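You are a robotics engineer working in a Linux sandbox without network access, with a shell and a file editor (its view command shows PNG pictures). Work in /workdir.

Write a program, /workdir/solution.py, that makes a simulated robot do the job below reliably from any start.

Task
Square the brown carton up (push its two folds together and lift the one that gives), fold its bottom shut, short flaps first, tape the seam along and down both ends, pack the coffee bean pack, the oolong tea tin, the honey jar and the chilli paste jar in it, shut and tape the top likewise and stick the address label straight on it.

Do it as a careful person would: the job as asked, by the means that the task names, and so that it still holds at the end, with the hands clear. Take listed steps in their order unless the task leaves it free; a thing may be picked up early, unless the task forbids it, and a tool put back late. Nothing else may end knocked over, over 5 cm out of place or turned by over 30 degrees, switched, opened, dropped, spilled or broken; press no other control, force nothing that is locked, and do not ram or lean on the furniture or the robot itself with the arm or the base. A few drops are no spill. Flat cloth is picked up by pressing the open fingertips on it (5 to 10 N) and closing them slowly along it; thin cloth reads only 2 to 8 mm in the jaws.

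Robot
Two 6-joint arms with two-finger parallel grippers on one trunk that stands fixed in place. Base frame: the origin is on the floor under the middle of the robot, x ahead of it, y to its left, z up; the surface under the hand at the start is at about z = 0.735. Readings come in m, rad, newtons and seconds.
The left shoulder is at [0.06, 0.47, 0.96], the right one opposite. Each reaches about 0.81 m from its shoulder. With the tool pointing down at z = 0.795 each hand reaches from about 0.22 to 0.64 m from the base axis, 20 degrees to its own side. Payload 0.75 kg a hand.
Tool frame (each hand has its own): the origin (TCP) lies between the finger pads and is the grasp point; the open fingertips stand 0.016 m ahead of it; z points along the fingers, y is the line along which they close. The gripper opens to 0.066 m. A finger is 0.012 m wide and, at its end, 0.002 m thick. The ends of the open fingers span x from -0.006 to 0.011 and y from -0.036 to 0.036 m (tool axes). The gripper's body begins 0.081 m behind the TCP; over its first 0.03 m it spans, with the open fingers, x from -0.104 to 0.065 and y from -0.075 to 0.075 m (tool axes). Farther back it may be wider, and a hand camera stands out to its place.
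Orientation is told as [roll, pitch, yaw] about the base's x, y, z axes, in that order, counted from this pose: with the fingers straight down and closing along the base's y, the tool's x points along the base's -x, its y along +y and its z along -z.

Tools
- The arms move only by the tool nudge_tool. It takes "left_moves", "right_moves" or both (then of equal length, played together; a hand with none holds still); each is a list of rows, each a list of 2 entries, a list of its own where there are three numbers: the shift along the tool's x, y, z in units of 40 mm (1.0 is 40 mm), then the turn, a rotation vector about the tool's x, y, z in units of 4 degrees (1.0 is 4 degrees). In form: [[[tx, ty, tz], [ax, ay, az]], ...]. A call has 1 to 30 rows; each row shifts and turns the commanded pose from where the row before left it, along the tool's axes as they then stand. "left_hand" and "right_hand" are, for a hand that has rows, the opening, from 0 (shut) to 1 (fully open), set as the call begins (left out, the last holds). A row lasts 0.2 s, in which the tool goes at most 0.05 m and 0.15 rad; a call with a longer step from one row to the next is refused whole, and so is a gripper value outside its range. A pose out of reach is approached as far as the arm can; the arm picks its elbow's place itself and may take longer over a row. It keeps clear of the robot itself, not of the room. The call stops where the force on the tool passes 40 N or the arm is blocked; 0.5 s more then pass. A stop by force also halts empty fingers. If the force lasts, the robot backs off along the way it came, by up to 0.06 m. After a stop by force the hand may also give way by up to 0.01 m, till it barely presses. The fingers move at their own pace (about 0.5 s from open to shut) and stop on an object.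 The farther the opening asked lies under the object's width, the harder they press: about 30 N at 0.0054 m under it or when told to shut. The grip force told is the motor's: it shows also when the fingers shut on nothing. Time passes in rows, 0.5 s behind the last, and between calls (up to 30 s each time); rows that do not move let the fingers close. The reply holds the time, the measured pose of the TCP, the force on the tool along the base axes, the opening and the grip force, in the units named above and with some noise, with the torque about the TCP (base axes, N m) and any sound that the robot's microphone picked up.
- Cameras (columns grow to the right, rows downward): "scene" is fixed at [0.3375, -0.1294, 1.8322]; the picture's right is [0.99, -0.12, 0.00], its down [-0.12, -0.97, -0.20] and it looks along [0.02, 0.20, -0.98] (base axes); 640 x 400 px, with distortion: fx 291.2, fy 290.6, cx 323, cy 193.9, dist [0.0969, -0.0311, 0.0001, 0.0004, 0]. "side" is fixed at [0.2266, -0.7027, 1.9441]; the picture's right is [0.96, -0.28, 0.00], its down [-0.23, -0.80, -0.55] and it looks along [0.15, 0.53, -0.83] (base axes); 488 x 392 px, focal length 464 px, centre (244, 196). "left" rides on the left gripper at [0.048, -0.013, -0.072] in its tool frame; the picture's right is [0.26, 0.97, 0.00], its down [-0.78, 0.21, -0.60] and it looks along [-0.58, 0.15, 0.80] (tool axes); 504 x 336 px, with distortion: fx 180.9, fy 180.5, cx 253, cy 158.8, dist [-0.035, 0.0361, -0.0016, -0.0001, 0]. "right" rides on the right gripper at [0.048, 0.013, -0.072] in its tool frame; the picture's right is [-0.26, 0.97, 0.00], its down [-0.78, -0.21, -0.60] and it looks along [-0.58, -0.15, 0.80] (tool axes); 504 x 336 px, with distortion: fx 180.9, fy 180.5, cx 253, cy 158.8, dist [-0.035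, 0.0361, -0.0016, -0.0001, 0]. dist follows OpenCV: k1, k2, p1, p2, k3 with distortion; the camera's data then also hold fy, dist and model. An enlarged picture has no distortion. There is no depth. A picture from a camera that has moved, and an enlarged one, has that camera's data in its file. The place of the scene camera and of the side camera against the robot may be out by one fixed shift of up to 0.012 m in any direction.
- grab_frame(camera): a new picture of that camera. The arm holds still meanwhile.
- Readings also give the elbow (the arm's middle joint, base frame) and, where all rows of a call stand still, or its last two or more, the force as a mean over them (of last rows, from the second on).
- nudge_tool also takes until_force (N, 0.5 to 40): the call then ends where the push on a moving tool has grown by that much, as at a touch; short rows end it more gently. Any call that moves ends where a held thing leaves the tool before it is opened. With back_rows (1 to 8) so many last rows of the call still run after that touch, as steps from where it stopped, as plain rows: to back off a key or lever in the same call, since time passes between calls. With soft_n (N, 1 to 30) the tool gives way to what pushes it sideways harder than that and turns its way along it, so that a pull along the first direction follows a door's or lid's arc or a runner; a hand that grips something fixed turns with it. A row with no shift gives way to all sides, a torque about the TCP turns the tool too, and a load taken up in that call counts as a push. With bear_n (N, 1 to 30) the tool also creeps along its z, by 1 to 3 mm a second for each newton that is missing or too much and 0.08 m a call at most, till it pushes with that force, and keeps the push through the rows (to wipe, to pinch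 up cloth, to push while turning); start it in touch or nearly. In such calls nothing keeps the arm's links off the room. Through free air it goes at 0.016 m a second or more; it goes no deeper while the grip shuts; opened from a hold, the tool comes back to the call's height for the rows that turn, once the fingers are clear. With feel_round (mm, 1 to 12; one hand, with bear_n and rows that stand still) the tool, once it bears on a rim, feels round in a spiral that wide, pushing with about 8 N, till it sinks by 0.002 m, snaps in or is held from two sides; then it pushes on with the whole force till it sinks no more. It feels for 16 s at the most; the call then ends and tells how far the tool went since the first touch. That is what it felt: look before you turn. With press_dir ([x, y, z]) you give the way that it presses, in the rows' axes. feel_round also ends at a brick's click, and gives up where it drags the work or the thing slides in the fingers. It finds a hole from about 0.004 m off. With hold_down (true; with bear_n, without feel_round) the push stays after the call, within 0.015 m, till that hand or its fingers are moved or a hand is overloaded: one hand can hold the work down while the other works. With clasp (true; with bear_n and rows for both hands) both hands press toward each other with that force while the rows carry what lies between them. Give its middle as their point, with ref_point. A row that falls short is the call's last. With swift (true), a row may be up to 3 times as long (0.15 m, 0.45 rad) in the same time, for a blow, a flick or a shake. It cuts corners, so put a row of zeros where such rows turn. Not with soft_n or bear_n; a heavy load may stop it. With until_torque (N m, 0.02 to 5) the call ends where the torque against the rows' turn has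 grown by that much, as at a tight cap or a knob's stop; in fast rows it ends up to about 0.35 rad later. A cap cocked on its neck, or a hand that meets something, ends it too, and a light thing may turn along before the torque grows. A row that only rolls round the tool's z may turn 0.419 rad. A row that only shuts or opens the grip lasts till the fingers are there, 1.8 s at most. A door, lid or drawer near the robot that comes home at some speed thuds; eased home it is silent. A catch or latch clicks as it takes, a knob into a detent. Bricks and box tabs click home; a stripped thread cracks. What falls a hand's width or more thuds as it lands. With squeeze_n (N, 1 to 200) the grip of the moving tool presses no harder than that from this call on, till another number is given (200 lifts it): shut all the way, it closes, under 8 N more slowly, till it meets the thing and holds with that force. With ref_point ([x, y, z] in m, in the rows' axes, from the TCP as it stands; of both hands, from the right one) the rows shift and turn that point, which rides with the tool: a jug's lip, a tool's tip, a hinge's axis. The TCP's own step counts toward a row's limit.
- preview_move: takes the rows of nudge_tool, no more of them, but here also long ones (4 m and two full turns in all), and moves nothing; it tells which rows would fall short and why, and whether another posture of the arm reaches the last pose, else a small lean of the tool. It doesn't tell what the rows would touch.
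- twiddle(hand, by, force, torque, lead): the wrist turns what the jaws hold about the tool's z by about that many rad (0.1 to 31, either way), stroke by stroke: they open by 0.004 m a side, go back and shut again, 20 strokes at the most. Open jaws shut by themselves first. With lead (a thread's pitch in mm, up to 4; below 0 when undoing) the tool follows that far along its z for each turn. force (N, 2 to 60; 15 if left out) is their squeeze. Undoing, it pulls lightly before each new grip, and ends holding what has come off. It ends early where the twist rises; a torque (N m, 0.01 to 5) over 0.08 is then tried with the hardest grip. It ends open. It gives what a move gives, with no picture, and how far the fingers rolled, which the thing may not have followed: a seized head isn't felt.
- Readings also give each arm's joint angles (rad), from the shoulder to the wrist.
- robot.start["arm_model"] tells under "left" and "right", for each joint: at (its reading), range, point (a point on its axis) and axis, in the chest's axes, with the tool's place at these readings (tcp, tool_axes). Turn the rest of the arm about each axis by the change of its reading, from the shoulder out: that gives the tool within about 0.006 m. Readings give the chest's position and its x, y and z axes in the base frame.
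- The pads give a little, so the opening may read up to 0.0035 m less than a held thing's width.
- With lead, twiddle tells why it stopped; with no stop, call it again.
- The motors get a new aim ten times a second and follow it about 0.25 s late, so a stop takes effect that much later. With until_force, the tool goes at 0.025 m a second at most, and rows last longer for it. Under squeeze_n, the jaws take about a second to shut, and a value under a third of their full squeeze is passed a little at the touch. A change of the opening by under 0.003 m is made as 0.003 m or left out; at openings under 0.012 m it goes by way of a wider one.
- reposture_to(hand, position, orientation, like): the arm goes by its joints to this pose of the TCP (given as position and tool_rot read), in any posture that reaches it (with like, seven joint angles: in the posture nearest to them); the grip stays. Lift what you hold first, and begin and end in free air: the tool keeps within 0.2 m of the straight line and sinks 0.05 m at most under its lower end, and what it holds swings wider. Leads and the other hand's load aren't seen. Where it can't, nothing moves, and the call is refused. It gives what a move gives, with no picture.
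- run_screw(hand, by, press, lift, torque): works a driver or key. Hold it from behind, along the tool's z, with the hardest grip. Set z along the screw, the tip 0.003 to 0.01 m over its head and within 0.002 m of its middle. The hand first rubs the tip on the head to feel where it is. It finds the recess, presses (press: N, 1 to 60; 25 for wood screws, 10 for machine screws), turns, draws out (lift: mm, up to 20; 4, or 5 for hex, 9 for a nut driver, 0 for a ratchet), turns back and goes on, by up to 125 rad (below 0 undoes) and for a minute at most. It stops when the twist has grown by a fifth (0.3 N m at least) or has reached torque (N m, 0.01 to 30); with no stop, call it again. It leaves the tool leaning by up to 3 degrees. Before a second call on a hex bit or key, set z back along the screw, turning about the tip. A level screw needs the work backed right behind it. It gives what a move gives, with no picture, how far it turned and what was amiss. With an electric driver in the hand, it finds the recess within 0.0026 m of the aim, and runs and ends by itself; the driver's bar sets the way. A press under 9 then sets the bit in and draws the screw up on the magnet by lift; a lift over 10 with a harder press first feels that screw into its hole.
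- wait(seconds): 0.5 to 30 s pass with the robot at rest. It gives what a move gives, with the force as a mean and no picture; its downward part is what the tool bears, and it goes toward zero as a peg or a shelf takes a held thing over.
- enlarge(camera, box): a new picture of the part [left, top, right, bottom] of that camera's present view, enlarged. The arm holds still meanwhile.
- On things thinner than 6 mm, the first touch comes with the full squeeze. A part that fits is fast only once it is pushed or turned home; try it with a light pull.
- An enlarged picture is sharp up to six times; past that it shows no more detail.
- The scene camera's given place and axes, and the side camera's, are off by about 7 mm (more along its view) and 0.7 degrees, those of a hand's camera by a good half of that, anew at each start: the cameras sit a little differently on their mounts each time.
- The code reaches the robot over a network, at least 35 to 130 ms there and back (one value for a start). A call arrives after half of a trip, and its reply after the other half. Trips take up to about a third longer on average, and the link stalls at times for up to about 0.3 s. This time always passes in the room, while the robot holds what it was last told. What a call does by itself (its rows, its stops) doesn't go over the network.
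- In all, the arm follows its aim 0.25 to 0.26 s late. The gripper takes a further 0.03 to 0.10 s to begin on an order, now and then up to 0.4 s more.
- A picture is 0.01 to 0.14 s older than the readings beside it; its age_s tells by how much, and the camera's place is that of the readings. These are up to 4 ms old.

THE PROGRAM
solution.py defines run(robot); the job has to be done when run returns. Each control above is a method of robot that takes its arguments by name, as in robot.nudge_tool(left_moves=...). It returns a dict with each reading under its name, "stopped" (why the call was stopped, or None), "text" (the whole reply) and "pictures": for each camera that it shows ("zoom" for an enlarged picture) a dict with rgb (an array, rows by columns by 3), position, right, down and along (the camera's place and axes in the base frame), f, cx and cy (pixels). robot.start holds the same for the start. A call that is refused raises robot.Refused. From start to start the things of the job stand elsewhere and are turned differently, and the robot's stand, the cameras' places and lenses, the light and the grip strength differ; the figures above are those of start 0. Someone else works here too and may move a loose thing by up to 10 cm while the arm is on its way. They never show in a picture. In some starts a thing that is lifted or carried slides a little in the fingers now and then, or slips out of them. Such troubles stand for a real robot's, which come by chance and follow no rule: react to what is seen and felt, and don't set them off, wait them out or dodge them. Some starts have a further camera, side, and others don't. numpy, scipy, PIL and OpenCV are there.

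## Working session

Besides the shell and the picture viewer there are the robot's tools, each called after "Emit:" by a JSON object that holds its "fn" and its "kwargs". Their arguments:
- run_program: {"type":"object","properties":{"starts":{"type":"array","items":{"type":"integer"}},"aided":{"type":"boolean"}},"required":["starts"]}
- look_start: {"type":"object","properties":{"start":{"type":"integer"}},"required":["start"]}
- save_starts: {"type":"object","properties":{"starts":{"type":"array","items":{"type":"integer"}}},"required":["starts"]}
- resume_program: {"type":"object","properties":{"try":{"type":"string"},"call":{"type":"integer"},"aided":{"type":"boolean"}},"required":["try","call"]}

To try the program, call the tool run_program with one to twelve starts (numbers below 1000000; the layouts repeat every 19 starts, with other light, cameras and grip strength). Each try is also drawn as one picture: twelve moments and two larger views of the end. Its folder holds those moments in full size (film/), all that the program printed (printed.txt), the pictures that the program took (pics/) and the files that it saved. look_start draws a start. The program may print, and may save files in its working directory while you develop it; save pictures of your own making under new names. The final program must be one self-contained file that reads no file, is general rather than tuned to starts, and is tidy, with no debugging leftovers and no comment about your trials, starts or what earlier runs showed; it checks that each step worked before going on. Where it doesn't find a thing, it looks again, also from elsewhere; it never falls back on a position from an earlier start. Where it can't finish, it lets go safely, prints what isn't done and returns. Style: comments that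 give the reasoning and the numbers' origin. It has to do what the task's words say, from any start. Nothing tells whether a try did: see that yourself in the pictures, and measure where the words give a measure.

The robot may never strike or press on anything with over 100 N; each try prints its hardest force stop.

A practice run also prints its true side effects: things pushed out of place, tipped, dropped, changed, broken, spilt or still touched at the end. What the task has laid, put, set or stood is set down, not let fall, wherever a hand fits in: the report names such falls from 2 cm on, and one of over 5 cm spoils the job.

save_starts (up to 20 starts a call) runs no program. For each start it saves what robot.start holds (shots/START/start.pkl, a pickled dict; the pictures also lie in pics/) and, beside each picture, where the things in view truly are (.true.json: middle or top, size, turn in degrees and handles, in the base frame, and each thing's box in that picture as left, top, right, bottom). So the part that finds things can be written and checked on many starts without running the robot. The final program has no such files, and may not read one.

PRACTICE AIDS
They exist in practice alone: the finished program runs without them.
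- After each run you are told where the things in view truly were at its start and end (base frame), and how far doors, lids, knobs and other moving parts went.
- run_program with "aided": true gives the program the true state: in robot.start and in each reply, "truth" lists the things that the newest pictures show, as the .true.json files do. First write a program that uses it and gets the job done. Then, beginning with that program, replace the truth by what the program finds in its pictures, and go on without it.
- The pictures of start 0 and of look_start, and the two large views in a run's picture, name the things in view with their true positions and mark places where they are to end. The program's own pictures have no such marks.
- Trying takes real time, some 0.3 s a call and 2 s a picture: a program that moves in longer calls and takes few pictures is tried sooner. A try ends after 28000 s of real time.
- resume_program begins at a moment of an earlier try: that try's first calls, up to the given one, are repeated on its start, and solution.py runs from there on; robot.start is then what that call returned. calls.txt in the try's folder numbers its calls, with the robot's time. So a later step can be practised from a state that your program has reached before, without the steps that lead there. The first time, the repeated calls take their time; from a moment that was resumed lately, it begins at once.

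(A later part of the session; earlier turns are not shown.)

```bash
cd /workdir && cat src/c4_carton.py src/c5_eyes.py
```

```text
# -------------------------------------------------------------------- carton
# The carton's frame lies in the middle of the hinges of the long flaps that are worked on: z out of that end, y along
# the seam, to the left. A flap is named by the axis that points out of its wall; its angle (degrees) counts inward.

OUTS = (X, -X, Y, -Y)


def hinge(out):
    return out * vec(WIDE, LONG, 0) - Z * 0.005 * abs(out[1])      # the short flaps' hinges lie 5 mm lower


def on_flap(out, angle, r, off=0.005):
    """The point r from a flap's hinge and `off` out of its middle plane."""
    c, s = np.cos(angle * DEG), np.sin(angle * DEG)
    return hinge(out) + (Z * c - out * s) * r + (Z * s + out * c) * off


def with_flap(out, angle, pose):
    """A pose that has turned with a flap by the angle."""
    turn = rot(np.cross(out, Z) * angle * DEG)
    return hinge(out) + turn @ (pose[0] - hinge(out)), turn @ pose[1]


class Carton(NamedTuple):
    top: tuple                  # the pose of its frame
    skew: float = 0             # by how many degrees the short walls lean, their +x ends to the right
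    upper: tuple = (0,) * 4     # the flaps' angles at that end, in the order of OUTS
    lower: tuple = (0,) * 4     # and at the other end
    taped: bool = False         # whether tape covers the upper seam; the long flaps then show as far as its edges

    def panels(self):
        """The four walls, the upper flaps and the lower ones: (pose in the carton's frame, half sizes) of each.

        A panel's x is its normal, its z points away from the carton's middle. The creases lie on the inner faces."""
        walls, upper, lower = [], [], []
        lean = rot_z(-self.skew * DEG)
        for out, up, low in zip(OUTS, self.upper, self.lower):
            axes = (np.eye(3) if out[0] else lean) @ rot_z(heading(out))
            middle = (lean @ out * 0.075 if out[0] else out * 0.11) + axes[:, 0] * CARD / 2 - Z * HALF_HIGH
            length, high = (LONG if out[0] else WIDE) - CARD / 4, HALF_HIGH + hinge(out)[2]
            walls.append(((middle, axes), vec(CARD / 2, length, high)))
            for flaps, angle, sense in ((upper, up, 1), (lower, low, -1)):
                turned = axes * vec(1, sense, sense) @ rot_y(-angle * DEG)
                half = (FLAP - TAPE_HALF * (self.taped and flaps is upper and out[0] != 0)) / 2
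                flaps.append(((middle + Z * sense * high + turned[:, 2] * half, turned), vec(CARD / 2, length - 0.002, half)))
        return walls + upper + lower

    def changed(self, change):
        """The carton shifted by change[:2] (mm), and with change[2:] (degrees) added to heading, skew and upper flaps."""
        skew = self.skew + change[3]
        at, axes = nudged(compose(self.top, (-Z * HALF_HIGH, np.eye(3))), (change[0] / 1000, change[1] / 1000, change[2] * DEG))
        if self.lies():
            at[2] = TABLE + CARD + 0.075 * np.cos(skew * DEG)
        return self._replace(top=posed(axes, -Z * HALF_HIGH, at), skew=skew, upper=tuple(self.upper + np.asarray(change[4:])))

    def boxes(self):
        return [(compose(self.top, pose), half, 0) for pose, half in self.panels()]

    def lies(self):
        return self.top[1][2, 2] < 0.5

    def lid(self):
        """The level frame in the middle of its upper side, and that side's half sizes."""
        if self.lies():
            return compose(self.left_fold(), (vec(0, -0.111 - 0.15 * np.sin(self.skew * DEG), 2 * WIDE), np.eye(3))), vec(HALF_HIGH + FLAP, LONG, 0)
        return self.top, vec(WIDE + CARD / 2, LONG + CARD / 2, 0)

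    def flat(self):
        """Of a flat carton: the frame in its middle."""
        return compose(self.left_fold(), (Z * FLAT[2] - Y * FLAT[1], np.eye(3)))

    def left_fold(self):
        """Of a lying carton: the frame on the table in the middle of its lower left edge."""
        at = place(self.top, vec(0, 0.111 + 0.075 * np.sin(self.skew * DEG), -HALF_HIGH))
        return vec(*at[:2], TABLE), rot_z(heading(self.top[1][:, 1]) - np.pi / 2)


def lying_at(fold, skew):
    """The frame and skew of a carton that lies with its lower left edge there."""
    at = vec(-HALF_HIGH, -0.111 - 0.075 * np.sin(skew * DEG), CARD + 0.075 * np.cos(skew * DEG))
    return {"top": compose(fold, (at, rot_y(-np.pi / 2))), "skew": skew}


def flat_carton(middle):
    return Carton(**lying_at(compose(middle, (Y * FLAT[1] - Z * FLAT[2], np.eye(3))), 88))


class Tracker(Edges):
    """Fits the carton's edges to a picture. Its shaded walls have the wood's colour, but its edges always show."""

    STEPS = np.linspace(-0.875, 0.875, 8)
    # Points on a panel, in its half sizes: along the hinge, the free edge and both sides, then over the face.
    MARKS = np.array([(0, y, z) for z, y in product((-1, 1), STEPS)] + [(0, y, z) for y, z in product((-1, 1), STEPS)]
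                     + [(0, y, z) for y, z in product(STEPS, (-0.7, 0, 0.7))])

    def __init__(self, view, wood):
        super().__init__(view)
        card = blur(Colours(view.rgb, wood).card, 2) * self.open
        self.fine, self.coarse = np.r_[self.fine, [card]], np.r_[self.coarse, [card]]

    def marks(self, carton):
        """The pixels of all panels' points."""
        return self.view.pixels(np.array([placed(pose, self.MARKS * half) for pose, half, _ in carton.boxes()]))

    def model(self, carton):
        """For the points of all panels: their pixels, the layer of evidence that they count in, and their weights."""
        boxes, eye = carton.boxes(), self.view.pose[0]
        points = np.array([placed(pose, self.MARKS * half) for pose, half, _ in boxes])
        pixels, shown = self.view.pixels(points), points[..., 2] > TABLE - 0.003
        for (at, axes), half, _ in boxes:
            own, seer = (points - at) @ axes, (eye - at) @ axes
            crossing = own + (seer - own) * (own[..., :1] / (own[..., :1] - seer[0] + 1e-9))
            shown &= ~((own[..., 0] * np.sign(seer[0]) < -0.003) & (np.abs(crossing[..., 1:]) < half[1:] + 0.001).all(-1))
        ways, lengths = self.courses(pixels[:, :32].reshape(12, 4, 8, 2))
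        # A hinge shows the more the farther its flap is bent, and it is the flap's to count. Two walls share a corner.
        lengths[:, 0] *= np.r_[np.zeros(4), np.minimum(np.abs(np.r_[carton.upper, carton.lower]) / 40, 1)][:, None]
        lengths[:4, 1:] *= vec(0, 0.5, 0.5)[:, None]
        # Card that faces upward has a colour of its own; a level flap counts as much as 150 pixels of edge.
        level = np.array([pose[1][2, 0] ** 2 * half[1] * half[2] * 1500 for pose, half, _ in boxes])
        weights = np.c_[lengths.reshape(12, 32), np.repeat(level[:, None], 24, 1)] * shown
        return pixels, np.c_[ways.reshape(12, 32), np.full((12, 24), self.WAYS)], weights

    def linear(self, carton, layers, count):
        """A score for arrays of small changes to the first `count` of a carton's numbers."""
        pixels, ways, weights = self.model(carton)
        used = weights > 0
        slopes = np.array([(self.marks(carton.changed(change)) - pixels)[used] for change in np.eye(8)[:count]])
        return lambda changes: self.read(layers, pixels[used] + np.tensordot(changes, slopes, 1), ways[used]) @ weights[used]

    def refined(self, carton, spread, layers):
        change, best = search(self.linear(carton, layers, len(spread)), spread)
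        return best, carton.changed(np.r_[change, np.zeros(8 - len(spread))])

    def with_flaps(self, carton, within):
        """The carton with each upper flap at the angle that fits best, up to `within` degrees from its own."""
        changes, fits = np.arange(-within, within + 1, 4), []
        for change in changes:
            pixels, ways, weights = self.model(carton.changed(np.r_[0, 0, 0, 0, [change] * 4]))
            fits.append((self.read(self.fine, pixels, ways) * weights)[4:8].sum(1) - 0.3 * abs(change))
        return carton.changed(np.r_[0, 0, 0, 0, changes[np.argmax(fits, axis=0)]])

    def quality(self, carton):
        """The mean evidence along the carton's edges in sight: 0.16 to 0.4 where it truly is, 0 at a chance place."""
        pixels, ways, weights = (part[:, :32] for part in self.model(carton))
        in_sight = (self.read(self.open[None], pixels, 0) * weights).sum()
        return float((self.read(self.fine, pixels, ways) * weights).sum() / max(in_sight, weights.sum() / 4))

    def fit(self, guess, reach, turn, skews=(0,), flaps=0):
        """(quality, carton): the best fit up to `reach` mm and `turn` degrees from the guess."""
        shifts = np.array(list(product(range(-reach, reach + 1, 4), repeat=2)))
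        found = []
        for yaw, skew in product(range(-turn, turn + 1, 3), skews):
            carton = guess.changed(vec(0, 0, yaw, skew, 0, 0, 0, 0))
            scores = self.linear(carton, self.coarse, 2)(shifts)
            found.append((scores.max(), carton.changed(np.r_[shifts[scores.argmax()], np.zeros(6)])))
        fits = []
        for _, carton in sorted(found, key=lambda pair: -pair[0])[:3]:
            carton = self.refined(carton, (3, 3, 1.5, 3), self.coarse)[1]
            if flaps:
                carton = self.with_flaps(carton, flaps)
            fits.append(self.refined(carton, (1.5, 1.5, 0.7, 1.5) + (2,) * 4 * bool(flaps), self.fine))
        carton = max(fits, key=lambda pair: pair[0])[1]
        return self.quality(carton), carton


FOUND = 0.52        # the finders score 0.64 to 1 on their thing, and under 0.45 by chance


class Eyes:
    """Finds the things, keeps their last poses and enters them into the room."""

    FINDERS = {"carton": find_flat, "gun": find_gun, "label": find_label,
               **{name: partial(find_good, name=name) for name in GOODS}}
    BOXES = {"gun": [(0 * Z, vec(0.054, 0.054, GUN_HALF), 0.054), (vec(-0.125, -0.026, 0), vec(0.065, 0.01, 0.02)),
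                     (vec(0.085, -0.045, 0), vec(0.033, 0.028, GUN_HALF), 0.02), (vec(-0.05, -0.005, -0.026), vec(0.022, 0.027, 0.003))],
             "label": [(vec(0.026, 0, -0.0375), vec(0.059, 0.06, 0.0375)), (0 * Z, LABEL)],
             **{name: [(Z * size[2] / 2, vec(*size[:3]) / 2, size[0] / 2 * (size[0] == size[1]))] for name, size in GOODS.items()}}

    def __init__(self, rig):
        self.rig, self.room, self.cameras = rig, rig.room, Cameras(rig)
        self.at, self.wood, self.corner = {}, None, None
        self.carton, self.others = Carton(BASE), []     # the carton as it should be, and as it may be if a step has gone wrong
        self.quality, self.edges = 0.0, None    # how well its edges showed at the last look, and that picture's edges
        self.unsure = []                        # the things that the survey did not show clearly

    def expect(self, **changes):
        """Notes what a step should have made of the carton."""
        self.others = [self.carton] + self.others[:1]
        self.enter_carton(self.carton._replace(**changes))

    def expect_lying(self, fold, skew):
        """The same for a carton that has been opened, which may have sprung back by any angle."""
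        self.expect(**lying_at(fold, skew))
        self.others = [self.carton._replace(**lying_at(fold, other)) for other in (0, 20, 40, 58, 72, 86) if abs(other - skew) > 8]

    def enter_carton(self, carton):
        self.carton, self.room.things["carton"] = carton, carton.boxes()

    def enter(self, name, pose):
        if name == "carton":
            self.enter_carton(flat_carton(pose))
        else:
            self.at[name] = pose
            self.room.put(name, pose, *self.BOXES[name])

    def take_stock(self):
        """Finds all things. Returns the plan of the table and, for its pixels, the heights of the level faces."""
        views = self.cameras.survey()
        table = Plan(views, vec(0.52, 0.12, TABLE), (0.36, 0.8))
        self.wood = wood_tints(Plan(views, vec(0.48, 0.1, TABLE), (0.17, 0.5)))
        self.corner = find_corner(table, self.wood)
        # The end of a wooden wall abuts on the table's left side, from 0.29 m behind that corner.
        self.room.put("wall", (self.corner, np.eye(3)), (vec(0.48, 0.25, 0.5), vec(0.2, 0.255, 1)))
        self.unsure = []
        for name, finder in self.FINDERS.items():
            # Gun and label are sought where the right hand reaches, the goods where the left does; all before the leaflet.
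            y = {"carton": 0.1, "gun": -0.25, "label": -0.25}.get(name, min(0.45, self.corner[1] - 0.2))
            score, pose = finder(views, self.wood, vec(self.corner[0] + 0.19, y), (0.2, 0.45 if name == "carton" else 0.32))
            P('   STOCK', name, round(score, 2), pose[0], round(heading(pose[1][:, 0]) / DEG, 1))  # DEV
            if score < FOUND:
                self.unsure.append(name)
            self.enter(name, pose)
        tray = self.enter_tray(views)
        foot = find_leaflet(table, self.wood)
        if foot:
            self.room.put("leaflet", (foot[0], foot[1] @ rot_y(27 * DEG)), (vec(0.02, 0, 0.15), vec(0.02, 0.22, 0.15)))

        def hidden(*names):
            return grown(table.cover(self.room.corners(*names)), 4)

        seen, flat = Colours(table.rgb, self.wood), self.carton.flat()
        wood = grown(grown((np.abs(seen.yellow) < 0.15) & (np.abs(seen.warm) < 0.2) & (seen.light > -0.7) & table.shown, 10), -10)
        heights = np.where(wood & ~hidden("tray", "leaflet", *self.FINDERS) & (table.grid[..., 0] > self.corner[0] + 0.005), TABLE, np.nan)
        # The flat carton's upper side rises from 7 mm at its left fold to 12 mm over the 0.15 m of its narrow wall.
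        rise = np.clip((FLAT[1] - (table.grid - flat[0]) @ flat[1][:, 1]) / 0.15, 0, 1)
        for face, covered, z in (([placed(flat, block(0, FLAT))], hidden("gun", *GOODS), TABLE + 0.007 + 0.0052 * rise),
                                 ([placed(tray, block(0, vec(0.078, 0.078, 0)))], hidden(*GOODS), TRAY_FLOOR),
                                 ([placed(self.at["label"], block(0, LABEL))], hidden(), LABEL_HEIGHT)):
            heights = np.where(grown(table.cover(face), -3) & ~covered, z, heights)
        return table, heights

    def enter_tray(self, views):
        middle = np.mean([self.at[name][0] for name in GOODS], axis=0)
        tray = find_tray(views, self.wood, middle, self.room.corners(*GOODS))
        self.room.put("tray", tray, (0 * Z, TRAY, 0.015))
        return tray

    def scene(self, centre, radius):
        """An enlarged picture of the scene camera, with the arms masked out."""
        view = self.cameras.zoom(centre, radius)
        if view is None:
            raise Trouble("something has got out of the scene camera's view")
        view.hidden = view.behind(np.concatenate([self.rig.arm_balls(hand) for hand in HANDS]))
        return view

    def close_up(self, hand):
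        """A hand camera's picture, with its own fingers and the other arm masked out."""
        view, q = self.cameras.from_hand(hand)
        tool, half = self.rig.arms[hand].tool(q), self.rig.width(hand) / 2
        finger = np.r_[block(vec(0, half + 0.002, TIP), vec(0.007, 0.003, 0)), block(vec(0, half + 0.012, -0.04), vec(0.02, 0.013, 0))]
        view.hidden = view.cover([placed(tool, finger * vec(1, side, 1)) for side in (1, -1)]) | view.behind(self.rig.arm_balls(other_hand(hand)))
        return view

    def hides(self, balls, name):
        """The share of a thing that balls hide from the scene camera."""
        view = self.cameras.whole()
        thing = view.cover(self.room.corners(name))
        return (thing & view.behind(balls)).sum() / max(thing.sum(), 1)

    def view_of(self, name, wide):
        """A picture of the scene camera round a thing; if wide, as far as someone may have moved it."""
        if name == "carton":
            return self.scene(place(self.carton.top, -Z * 0.04), 0.36 if wide else 0.25)
        view = self.scene(self.at[name][0], (0.28 if name == "gun" else 0.2) if wide else 0.17)
        view.hidden |= view.cover(self.room.corners("carton"))
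        return view

    def find(self, name, view, wide, wood=None):
        """Looks for a thing in a picture, near its last place or widely round it. Enters it if it is there."""
        wood = wood or self.wood
        if name == "carton":
            return self.find_carton(view, wide, wood)
        near = self.at[name][0]
        reach = (0.24 if name == "gun" else 0.17) if wide else 0.08
        score, pose = self.FINDERS[name]([view], wood, near, (reach + 0.1 * (name == "gun"),) * 2)
        self.told(name, view, score, pose, wide)  # DEV
        if score > FOUND:
            self.enter(name, pose)
        return score > FOUND

    def find_carton(self, view, wide, wood):
        tracker, fits = Tracker(view, wood), []
        for guess in [self.carton] + self.others:
            flaps = 0 if guess.lies() or guess.taped else 48 if wide else 24
            fits.append(tracker.fit(guess, *((132, 45) if wide else (36, 12)), (-8, 0, 8) if guess.lies() else (0,), flaps))
        quality, carton = max(fits, key=lambda fit: fit[0] + 0.015 * (fit is fits[0]))
        if carton.skew > 83:
            score, flat = find_flat([view], wood, carton.lid()[0][0], (0.3, 0.35))
            carton, quality = flat_carton(flat), max(quality, 0.2) * (score > 0.8)
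        self.told("carton", view, quality, carton, wide, [round(fit[0], 2) for fit in fits])  # DEV
        if quality < 0.17:
            return False
        self.others, self.quality, self.edges = [], tracker.quality(carton), tracker
        self.enter_carton(carton)
        self.review(tracker)
        return True

    def in_place(self, name, edges, least=0.07, within=0.006):
        """Whether a picture shows the outline of a small thing that near to where it should be."""
        lines = placed(self.at[name], outline(name))
        tried = np.array(list(product(np.arange(-5, 6) * 0.003, repeat=2)))
        evidence, shift = edges.best(lambda numbers: lines + vec(*numbers, 0), tried, vec(0.002, 0.002))
        self.seen = name, round(evidence, 2), np.round(shift * 1000)  # DEV
        return evidence > least and norm(shift) < within

    def taped_to(self):
        """For six stretches of the seam, from right to left: whether the last look showed both edges of tape there."""
        lines = np.array([[[[np.linspace(vec(x * side, y, CARD), vec(x * side, y + 0.035, CARD), 8)]
                            for x in TAPE_HALF + np.arange(-5, 6) / 1000] for side in (1, -1)] for y in np.arange(-3, 3) * 0.035])
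        evidence = self.edges.along(self.edges.fine, placed(self.carton.top, lines)).max(-1).mean(-1)
        P('   TAPE', np.round(evidence, 2))  # DEV
        return evidence > 0.14      # 0.22 to 0.35 with tape, under 0.1 on bare card

    def label_turn(self, expected):
        """By how much the label that the last look showed on the carton is turned from a pose; None if none showed."""
        tried = np.array(list(product(np.arange(-5, 6) * 0.003, np.arange(-7, 8) * 0.003, np.arange(-5, 6) * 3 * DEG)))
        evidence, change = self.edges.best(lambda change: placed(nudged(expected, change), outline("label")), tried, vec(0.002, 0.002, DEG))
        P('   LABEL', round(evidence, 2), np.round(change * [1000, 1000, 1 / DEG], 1))  # DEV
        return change[2] if evidence > 0.18 else None       # 0.27 to 0.36 with it, up to 0.12 without

    def review(self, edges):
        """Finds those of the carton's neighbours anew that a picture of it does not show in their places."""
        view, found = edges.view, []
        hidden = view.hidden | view.cover(self.room.corners("carton"))
        for name in [name for name in self.at if name in self.room.things]:
            pixels = view.pixels(placed(self.at[name], outline(name)))
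            if view.shows(pixels).all() and not sampled(hidden, pixels).any() and not self.in_place(name, edges):
                P('   REVIEW', *self.seen)  # DEV
                found.append(self.find(name, self.view_of(name, True), True) and name in GOODS)
        if sum(found) > 1 and all(name in self.room.things for name in GOODS):
            self.enter_tray([self.scene(self.at["honey jar"][0], 0.25)])

    def moved(self, name, hand):
        """Whether a thing is no longer where it was, now that the hand has come up to it and hides part of it."""
        if name != "carton":
            view = self.close_up(hand)
            out = not self.in_place(name, Edges(view))  # DEV
            self.told_moved(name, view, out, *self.seen[1:])  # DEV
            return not self.in_place(name, Edges(view))
        view = self.view_of(name, False)
        quality, carton = Tracker(view, self.wood).fit(self.carton, 32, 6)
        distance, angle = apart(carton.lid()[0], self.carton.lid()[0])
        self.told_moved(name, view, quality < 0.55 * self.quality or distance > 0.008 or angle > 4 * DEG, round(quality, 2), round(self.quality, 2), round(distance * 1000), round(angle / DEG, 1))  # DEV
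        return quality < 0.55 * self.quality or distance > 0.008 or angle > 4 * DEG

    def gun_in_hand(self):
        """The tool's pose in the frame of the gun, which droops, slides and wobbles between the fingers."""
        view, q = self.cameras.from_hand("right")
        tool = self.rig.arms["right"].tool(q)

        def grasp(numbers):
            droop, along, up, *wobble = numbers
            return GUN_GRASP[0] + vec(along, 0, up), rot_y(-droop) @ GUN_GRASP[1] @ rot(vec(wobble[0], 0, wobble[1]))

        tried = np.array(list(product(np.arange(0, 60, 3) * DEG, np.arange(-5, 3) * 0.003, np.arange(-2, 4) * 0.003, [0], [0])))
        evidence, numbers = Edges(view).best(lambda numbers: placed(compose(tool, invert(grasp(numbers))), GUN_RIMS),
                                             tried, vec(2 * DEG, 0.002, 0.002, 2 * DEG, 2 * DEG))
        self.told_gun(view, evidence, numbers, grasp(numbers))  # DEV
        if evidence < 0.15:     # it scores 0.22 to 0.38
            raise Trouble("the tape gun does not sit in the hand as it should")
        return grasp(numbers)
```

```bash
cd /workdir && cat x/devtools.py | head -330; cat e1.py e2.py x/e1.py x/e2.py 2>/dev/null | head -60; cat S; cat dry; ls
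```

```text
# appended after the sources in dev builds
import pickle,json,os,time,sys,glob,copy,traceback
np.set_printoptions(precision=4,suppress=True,linewidth=190)
_LOG=None
QUIET=[True]
DRY=bool(os.environ.get('DRY'))
def P(*a):
    global _LOG
    if _LOG is None: _LOG=open('log.txt','a')
    print(*a,file=_LOG,flush=True)
def log_move(rig,hands,tag=None):
    r=rig.reading
    if not DRY and not r['stopped'] and 'out of reach' not in r['text']:
        with open('moves.pkl','ab') as f:
            for h in hands: a=rig.arms[h]; pickle.dump((h,a.command,rig.joints(h),a.goal,a.way,rig.force(h),vec(*r[h+'_ft_torque']),len(a.load),rig.robot.n,rig.width(h)),f)
    extra=[l for l in r['text'].split('\n') if not l.startswith(('time','left_','right_','chest','left joints','right joints','stops so far')) and l]
    if tag: extra.append(tag)
    if QUIET[0] and not extra: return
    if extra and all(e.startswith('heard') for e in extra) and QUIET[0]: P(f'   #{rig.robot.n}',*extra); return
    for h in hands:
        (p,R),(gp,gR)=rig.pose(h),rig.goal(h)
        P(f"#{rig.robot.n} t={r['time']} {h[0]} {np.round(gp,3)} e{np.round((p-gp)*1000).astype(int)} r{np.round(rotvec(R@gR.T)/DEG,1)} F{rig.force(h)} w{r[h+'_width']} {r[h+'_finger_force']} q{np.round(rig.joints(h),2)}")
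    if extra: P('   !!',[f.name for f in traceback.extract_stack()[:-1] if f.name in Job.__dict__ or f.name in('travel','swing','settle')][-3:],extra)
_M=[1]
def log_choice(what,best): _M[0]=best[0]; P('   CHOICE',what,round(best[0],2),best[1] and np.round(best[1][0],3) if isinstance(best[1] and best[1][0],float) else str(best[1] and (tuple(np.round(best[1][0][1:],3)) if isinstance(best[1][0],Opening) else best[1][0])).replace('np.float64',''))
FRAME=[0,0,0]
def mine(t):
    t=dict(t); R=rot_z(FRAME[0]*DEG); f=lambda p:[round(float(v),4) for v in R@vec(*p)+vec(FRAME[1],FRAME[2],0)]
    for k in('centre','pivot','top'):
        if k in t: t[k]=f(t[k])
    if 'handles' in t: t['handles']=[f(p) for p in t['handles']]
    if 'yaw' in t: t['yaw']=round(t['yaw']+FRAME[0],1)
    return t
class Counted:
    def __init__(s,robot,n=0): s._r=robot; s.n=n; s.start=robot.start; s.Refused=robot.Refused; s.truth={}; s._t(robot.start)
    def _t(s,r):
        if r.get('truth'): s.truth={t['name'].replace('brown carton ',''):mine(t) for t in r['truth']}
    def __getattr__(s,k):
        f=getattr(s._r,k)
        def g(**kw):
            r=f(**kw); s.n+=1; s._t(r); return r
        return g
def truths(start):
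    tr={}
    for f in glob.glob(f'/workdir/shots/{start%19}/pics/*.true.json')+glob.glob(f'/workdir/shots/{start%19+19}/pics/*.true.json'):
        d=json.load(open(f))
        for t in (d if isinstance(d,list) else d.get('things',d)): tr[t['name']]=t
    return {n:mine(t) for n,t in tr.items()}
def true_pose(T,name):
    "pose in my conventions of gun, label, flat carton, goods"
    t=T.get({'gun':'red tape gun','label':'address label','carton':'brown carton'}.get(name,name))
    if not t: return None
    c=vec(*t['centre']); R=rot_z((t['yaw']+(90 if name in('label','carton') else 0))*DEG)
    if name=='gun': return c-R@vec(-.036,-.0095,0),R
    if name=='carton': return vec(*(c+R@vec(0,-.075,0))[:2],TABLE+FLAT[2]),R
    return (c,R) if name=='label' else (c-Z*GOODS[name][2]/2,R)
def true_carton(T,guess):
    "the true carton in the frame nearest to the guess, and which flaps were listed"
    th=next((T[n]['now'] if n!='back wall' else 180-T[n]['now'] for n in('left wall','right wall','back wall') if n in T),90-guess.skew)*DEG
    up=vec(np.cos(th),0,np.sin(th))*WIDE
    loc={'brown carton':-up,'back wall':up,'left wall':-X*LONG,'right wall':X*LONG}
    for e,s in(('bottom',-1),('top',1)):
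        for n,p in(('front',Y*s*.051-up),('back',Y*s*.051+up),('left',vec(-LONG,s*.046,0)),('right',vec(LONG,s*.046,0))): loc[f'{n} {e} flap']=p
    names=[n for n in loc if n in T]
    A=np.array([loc[n] for n in names]);B=np.array([T[n]['pivot' if 'flap' in n else 'centre'] for n in names])
    if len(A)<3 or np.linalg.svd(A-A.mean(0))[1][1]<.02: return None,None
    R=Rotation.align_vectors(B-B.mean(0),A-A.mean(0))[0].as_matrix(); c=B.mean(0)-R@A.mean(0)
    axes=min((np.c_[np.cross(R[:,0]*a,R[:,1]*b),R[:,0]*a,R[:,1]*b] for a in(1,-1) for b in(1,-1)),key=lambda m:norm(rotvec(m.T@guess.top[1])))
    d=axes.T@R@up; ang=[list(guess.upper),list(guess.lower)]; known=np.zeros((2,4),bool)
    for n in names:
        if 'flap' in n:
            p=axes.T@R@loc[n]; e=int(p[2]<0); i=(0 if p[0]>0 else 1) if n[0] in 'fb' else (2 if p[1]>0 else 3); ang[e][i]=round(T[n]['now'],1); known[e,i]=True
    return Carton((c+axes[:,2]*HALF_HIGH,axes),np.arctan2(-d[1]*np.sign(d[0]),abs(d[0]))/DEG,tuple(ang[0]),tuple(ang[1])),known
def show(c):
    z=c.top[1][:,2]
    return f"{np.round(c.top[0],3)} yaw {heading(c.top[1][:,1])/DEG-90:.1f} tilt {np.arccos(np.clip(z[2],-1,1))/DEG:.0f} skew {c.skew:.0f} up {np.round(c.upper).astype(int)} low {np.round(c.lower).astype(int)}"
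def gunpose(rig,grasp,hand='right'):
    "grasp (tool in gun frame) refitted from the truth"
    g=rig.robot.truth.get('red tape gun')
    if not g: P('   (no gun truth)'); return grasp
    tool=rig.pose(hand)
    def mk(x): return grasp[0]+vec(x[0],0,x[1]),rot_y(x[2])@grasp[1]@rot(vec(x[3],0,x[4]))
    def res(x):
        G=compose(tool,invert(mk(x)))
        return np.r_[place(G,vec(-.036,-.0095,0))-g['centre'],place(G,vec(-.128,-.026,0))-g['handles'][0],x[:2]*.2,x[3:]*.01]
    f=least_squares(res,np.zeros(5)); out=mk(f.x); z=out[1][:,2]
    P('   GUN phi',round(np.arctan2(z[0],-z[2])/DEG,1),'at',out[0],'wobble',np.round(f.x[3:]/DEG,1),'res',np.round(f.fun[:6]*1000),'w',rig.width(hand))
    return out
def pack_view(v):
    v=copy.copy(v); v.hidden=np.packbits(v.hidden>0); v.rgb=cv2.imencode('.jpg',v.rgb,[cv2.IMWRITE_JPEG_QUALITY,96,cv2.IMWRITE_JPEG_SAMPLING_FACTOR,cv2.IMWRITE_JPEG_SAMPLING_FACTOR_444])[1]; return v
def records(path):
    out=[]
    with open(path+'/rec.pkl','rb') as f:
        while True:
            try: out.append(pickle.load(f))
            except EOFError: return out
def unpack(r):
    v=copy.copy(r['view']); v.rgb=cv2.imdecode(v.rgb,1); n=v.rgb.shape[:2]
    v.hidden=np.unpackbits(v.hidden)[:n[0]*n[1]].reshape(n) if hasattr(v,'hidden') else np.zeros(n,np.uint8); return v
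class Recording:
    "mix-in: notes, records and checkpoints"
    step=''
    def record(s,kind,name,view,**more):
        rig=s.rig; T=rig.robot.truth; true,known=true_carton(T,s.carton) if T else (None,None)
        r=dict(kind=kind,name=name,step=s.step,n=rig.robot.n,view=pack_view(view),T=T,guess=s.carton,true=true,known=known,at=dict(s.at),wood=s.wood,
               tools={h:rig.pose(h) for h in HANDS},q={h:rig.joints(h)+rig.arms[h].offset for h in HANDS},w={h:rig.width(h) for h in HANDS},load=len(rig.arms['right'].load),**more)
        with open('rec.pkl','ab') as f: pickle.dump(r,f)
        return r
    def carton_view(s): return s.cameras.zoom(place(s.carton.top,-Z*.04),.24)
    def note(s,tag,skew=None):
        if DRY: return
        rig=s.rig; r=s.record('note',tag,s.carton_view()); t=f"   > #{rig.robot.n} {tag}: "+(show(r['true']) if r['true'] else '?')
        if tag.startswith('label') and 'address label' in r['T']: l=r['T']['address label']; t+=f" label {l['centre']} {l['yaw']} {l['tilt']} {l['foot_top_z']}"
        if s.step in [n.split()[0] for n in GOODS]: t+=str([(l['centre'],l['yaw'],l['tilt']) for n,l in r['T'].items() if n.startswith(s.step)])
        P(t,*[np.round(rig.miss(h)*1000).astype(int) for h in HANDS],[rig.width(h) for h in HANDS])
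        if skew is not None and r['true'] and abs(r['true'].skew-skew)>15: raise Trouble('DEV: not opened')
    def stage(s,name):
        if DRY: return
        job=s.job; rb=s.rig.robot; s.rig.robot=None; ed,s.edges=s.edges,None
        pickle.dump((job,rb.n,list(FRAME)),open(f'ck_{name}.pkl','wb')); s.rig.robot=rb; s.edges=ed; P('CK',name,rb.n,'t',s.rig.reading['time'])
def cerr(c,r):
    true=r['true']
    if not true: return 'no truth'
    mid=lambda c:place(c.top,-Z*HALF_HIGH)
    e=np.r_[(mid(c)-mid(true))[:2]*1000,wrap(heading(c.top[1][:,1])-heading(true.top[1][:,1]))/DEG,c.skew-true.skew,np.where(r['known'][0],np.subtract(c.upper,true.upper),0)]
    return ('!! ' if (np.abs(e[:6])>[4,4,2,5,10,10]).any() else '')+'err '+str(np.round(e).astype(int))+(' low '+str(np.round(true.lower).astype(int)) if max(np.abs(np.subtract(true.lower,c.lower)))>8 else '')+(' TILT' if true.top[1][:,2]@c.top[1][:,2]<.997 else '')
class DevEyes(Recording,Eyes):
    "the real eyes, with the truth beside them in the log"
    def told(s,name,view,score,pose,wide,more=''):
        r=s.record('look',name,view,found=pose,others=list(s.others),score=score,wide=wide)
        if name=='carton': P(f'   CARTON #{r["n"]}','WIDE'*wide,more,show(pose),cerr(pose,r)); return
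        t=true_pose(r['T'],name); err=t and np.round(np.r_[(pose[0]-t[0])[:2]*1000,wrap(heading(pose[1][:,0])-heading(t[1][:,0]),np.pi)/DEG*(name in('gun','label','coffee bean pack'))],1)
        P('   SEEN','WIDE'*wide,name,round(score,2),np.round(pose[0],3),round(heading(pose[1][:,0])/DEG),'moved',np.round((pose[0]-s.at[name][0])*1000),'err',err,'!!'*bool(t and norm(err[:2])>4))
    def told_moved(s,name,view,out,*more):
        s.record('moved' if name=='carton' else 'hand',name,view,more=more); P('   !! MOVED' if out else '   LOOK still',name,*more)
    def told_gun(s,view,evidence,numbers,grasp):
        r=s.record('gun','gun',view,found=grasp); t=r['T'].get('red tape gun'); G=compose(s.rig.pose('right'),invert(grasp))
        P('   GUN %.2f phi %.0f'%(evidence,numbers[0]/DEG),np.round(numbers[1:3]*1000),np.round(numbers[3:]/DEG),t and np.round(np.r_[G[1].T@(place(G,vec(-.036,-.0095,0))-t['centre']),G[1].T@(place(G,vec(-.128,-.026,0))-t['handles'][0])]*1000).astype(int))
class DryEyes(Recording,Eyes):
    def view_of(s,*a): pass
    def find(s,name,*a): return name!='label' or 'label' in s.room.things
    def moved(s,*a): return False
    def taped_to(s): return np.ones(6,bool)
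    def label_turn(s,e): return 0.
    def in_place(s,*a): return True
    def gun_in_hand(s): return GUN_GRASP[0],rot_y(-float(os.environ.get('PHI',27))*DEG)@GUN_GRASP[1]
def fit_frame(eyes):
    eyes.rig.robot.grab_frame(camera='scene'); T=eyes.rig.robot.truth
    pairs=[(true_pose(T,n)[0][:2],p[0][:2]) for n,p in [*eyes.at.items(),('carton',eyes.carton.flat())] if true_pose(T,n)]; a,b=map(np.array,zip(*pairs))
    f=least_squares(lambda x:(a@rot_z(x[0]*DEG)[:2,:2].T+x[1:]-b).ravel()*1000,np.zeros(3),loss='soft_l1'); FRAME[:]=f.x; P('FRAME',f.x,'res',np.round(f.fun))
def new_job(robot,kind=DevEyes,cache=True):
    if DRY:
        rig=Rig(Counted(robot)); eyes=DryEyes(rig); job=eyes.job=Job(rig,eyes); rig.check_hold=lambda:None
        rig.room.things,eyes.at,eyes.corner,eyes.carton=pickle.load(open(f'/workdir/x/lay/{robot.number%19}.pkl','rb')); eyes.enter('carton',eyes.at.pop('carton')); job.park(*HANDS); return job
    rig=Rig(Counted(robot)); eyes=kind(rig); job=eyes.job=Job(rig,eyes); c=eyes.cameras
    f='/workdir/x/cache/%s.pkl'%'_'.join('%.4f'%v for v in c.given.pose[0])
    if cache and os.path.exists(f):
        c.scene_error,c.mount_error,arms=pickle.load(open(f,'rb'))
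        for h in HANDS: rig.arms[h].offset,rig.arms[h].base=arms[h]
        rig.room.put("all", BASE, (vec(0.6, 0, 0.78), vec(0.6, 1, 0.05)), (vec(0.8, 0, 0.87), vec(0.17, 0.8, 0.17)),(vec(0.8, 0.8, 1), vec(0.31, 0.29, 1)))
        job.park(*HANDS); rig.room.remove('all'); eyes.take_stock()
    else:
        job.get_ready()
        out=(c.scene_error,c.mount_error,{h:(rig.arms[h].offset,rig.arms[h].base) for h in HANDS})
        try: pickle.dump(out,open(f,'wb'))
        except OSError: pickle.dump(out,open('cache_'+os.path.basename(f),'wb'))
    if robot.start.get('truth'): fit_frame(eyes)
    eyes.stage('ready'); return job
def resume(robot,run,name,kind=None):
    job,n,FRAME[:]=pickle.load(open(f'/workdir/runs/{run}/ck_{name}.pkl','rb'))
    job.rig.robot=Counted(robot,n); Fake.rig=job.rig; job.looked=None
    if kind: job.eyes.__class__=kind
    return job
def go(job,first=None,last=None):
    names='square up1 carry1 short1 long1 tape1a turn1 tape1b lay up2 carry2 splay coffee chilli honey oolong unsplay short2 long2 tape2a turn2 tape2b back label smooth'.split()
    steps=[(n,*s[1:]) for n,s in zip(names,job.steps(),strict=True)]
    for name,*step in steps[names.index(first) if first else 0:names.index(last)+1 if last else None]:
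        job.eyes.step=name; P('STEP',name)
        try: job.attempt(name,*step)
        except Exception as e:
            if not isinstance(e,Trouble): P(traceback.format_exc()); DRY and traceback.print_exc()
            P('TROUBLE',name,e); job.eyes.note('trouble')
            if DRY: print('TROUBLE',name,e)
            return False
        job.eyes.stage(name)
    job.park(*HANDS); job.eyes.note('end'); P('DONE'); return True
class Fake:
    "kinematic stand-in for dry runs of experiments"
    Refused=type('Refused',(Exception,),{})
    def __init__(s,start):
        s.number=start; s.start=pickle.load(open(f'/workdir/shots/{start%19}/start.pkl','rb')); s.start.pop('truth',0)
        s.r=dict(s.start); s.r['text']=''; s.r['stopped']=None; s.rows=0
    def _go(s,**kw):
        for h in HANDS:
            s.r[h+'_joint angles']=np.insert(Fake.rig.arms[h].goal,2,0); s.r[h+'_position']=forward(h,Fake.rig.arms[h].goal)[0]
            if h+'_hand' in kw: s.r[h+'_width']=kw[h+'_hand']*MAX_OPENING
        s.rows+=max(len(kw.get('left_moves',[])),len(kw.get('right_moves',[])))+3; s.r['time']=s.rows*.2
        return dict(s.r)
    nudge_tool=reposture_to=wait=_go
_init=Rig.__init__
def _init2(s,*a): _init(s,*a); Fake.rig=s
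Rig.__init__=_init2
_track=Arm.track
def _track2(s,poses,start):
    out=_track(s,poses,start)
    if out is None and sys._getframe(1).f_code.co_name=='move':
        for i,p in enumerate(poses):
            q=s.solve(p,start)
            if q is None or slack(q)<.04 or np.abs(q-start).max()>.7: P('TRACK FAIL',s.hand,i,len(poses),p[0],'z',p[1][:,2],'q',q,'from',start); break
            start=q
    return out
Arm.track=_track2
_choose=Rig.choose
def explain(s,options,routes_of,what,skip,opening):
    best=None; reach={}
    for o in options:
        routes=routes_of(o); sk=tuple(skip)+tuple(routes); ms={h:s.merit(h,r,sk,opening) for h,r in routes.items()}; m=min(v[0] for v in ms.values())
        m-=.01*sum(not postures(h,p) for h,r in routes.items() for p in r)
        if best is None or m>best[0]: best=m,o,routes,ms,sk
    m,o,routes,ms,sk=best; out=f'WHY {what} {m:.2f} {o[1:] if isinstance(o,Opening) else o}'.replace('np.float64','')
    for hand,(mm,tr) in ms.items():
        if tr is None: out+=f' | {hand} no track '+str([round(max(map(slack,postures(hand,p)),default=-9),2) for p in routes[hand]])
        elif mm<1:
            B=np.array([s.arms[hand].balls(q,s.width(hand) if opening is None else opening) for q in tr]); g={n:s.room.gaps(B,[k for k in s.room.things if k!=n]) for n in s.room.things if n not in sk}
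            k=int(np.argmin([slack(q) for q in tr]))
            out+=f' | {hand} slack {slack(tr[k]):.2f} @{k}/{len(tr)} '+(str(np.round(tr[k],1)) if slack(tr[k])<.2 else '')+' '.join(f'{n[:6]} {v.min()*1000:.0f}@{v.min(1).argmin()} b{v.min(0).argmin()}' for n,v in g.items() if v.min()<.012)
    P(out)
    if DRY: print(out)
def _choose2(s,options,routes_of,what,skip=(),opening=None):
    try: out=_choose(s,options,routes_of,what,skip,opening)
    except Trouble:
        explain(s,options,routes_of,what,skip,opening)
        raise
    if os.environ.get('WHY') and os.environ['WHY'] in what and _M[0]<.6: explain(s,[out[0]],routes_of,what,skip,opening)
    return out
Rig.choose=_choose2
def run(robot):
    job=new_job(robot); go(job,None,os.environ.get('LAST'))
def run(robot):
    job=resume(robot,'102_start51','square'); rig=job.rig; eyes=job.eyes; rig.reading=robot.start
    sys.path.insert(0,'/workdir/x'); from t5 import moves
    M=moves('102_start51')
    i=min(range(len(M)-1),key=lambda i:np.abs(M[i][2]-rig.joints('left')).sum()+np.abs(M[i+1][2]-rig.joints('right')).sum()+1e-5*i if M[i][0]=='left' else 99)
    for m in M[i:i+2]: a=rig.arms[m[0]]; a.command,a.goal,a.way=m[1],m[3],m[4]
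    eyes.carton=Carton((vec(.32,.096,.912),np.eye(3)))
    QUIET[0]=False
    P(robot.start['text'])
    eyes.note('back')
    for m in M[i+2:i+5]:
        rig.move({m[0]:rig.arms[m[0]].tool(m[3])}); eyes.note('aside')
#!/bin/bash
# S RUN FROMSTEP N start... : condensed logs
r=$1; f=$2; n=$3; shift 3
for s in "$@"; do echo == $s; sed -n "/STEP $f/,\$p" runs/${r}_start$s/log.txt | grep -v "^CK\|CHOICE.* 1.0 \|LOOK${X:+\|$X}" | sed 's/up \[0 0 0 0\] low \[0 0 0 0\]//; s/low \[0 0 0 0\]//; s/array//g; s/  */ /g; s/\[ /[/g; s/(\[/[/g; s/\])/]/g' | cut -c1-${C:-160} | head -$n; done
#!/bin/bash
# dry START... : kinematic dry run of solution.py; logs in /tmp/dry/START/log.txt
one() { mkdir -p /tmp/dry/$1; cd /tmp/dry/$1; rm -f *; DRY=1 OMP_NUM_THREADS=1 python3 -c "
import runpy,sys,time; sys.path.insert(0,'/workdir/x'); import full
t=time.time(); f=full.Fake($1); runpy.run_path('/workdir/solution.py')['run'](f)
low=[' '.join(l.split()[1:]) for l in open('log.txt') if 'CHOICE' in l and ' 1.0 ' not in l]
print('layout $1 sim %d s cpu %d s'%(f.rows*.2,time.time()-t),'; '.join(l.split(' (')[0] for l in low))" 2>&1 | tail -${T:-4} | cut -c1-${C:-400}; }
export -f one; printf '%s\n' "$@" | xargs -P2 -I{} bash -c 'one {}'
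L
S
build.py
dry
e1.py
e2.py
mont.py
pics
runs
shots
solution.py
src
start0
v
x
```

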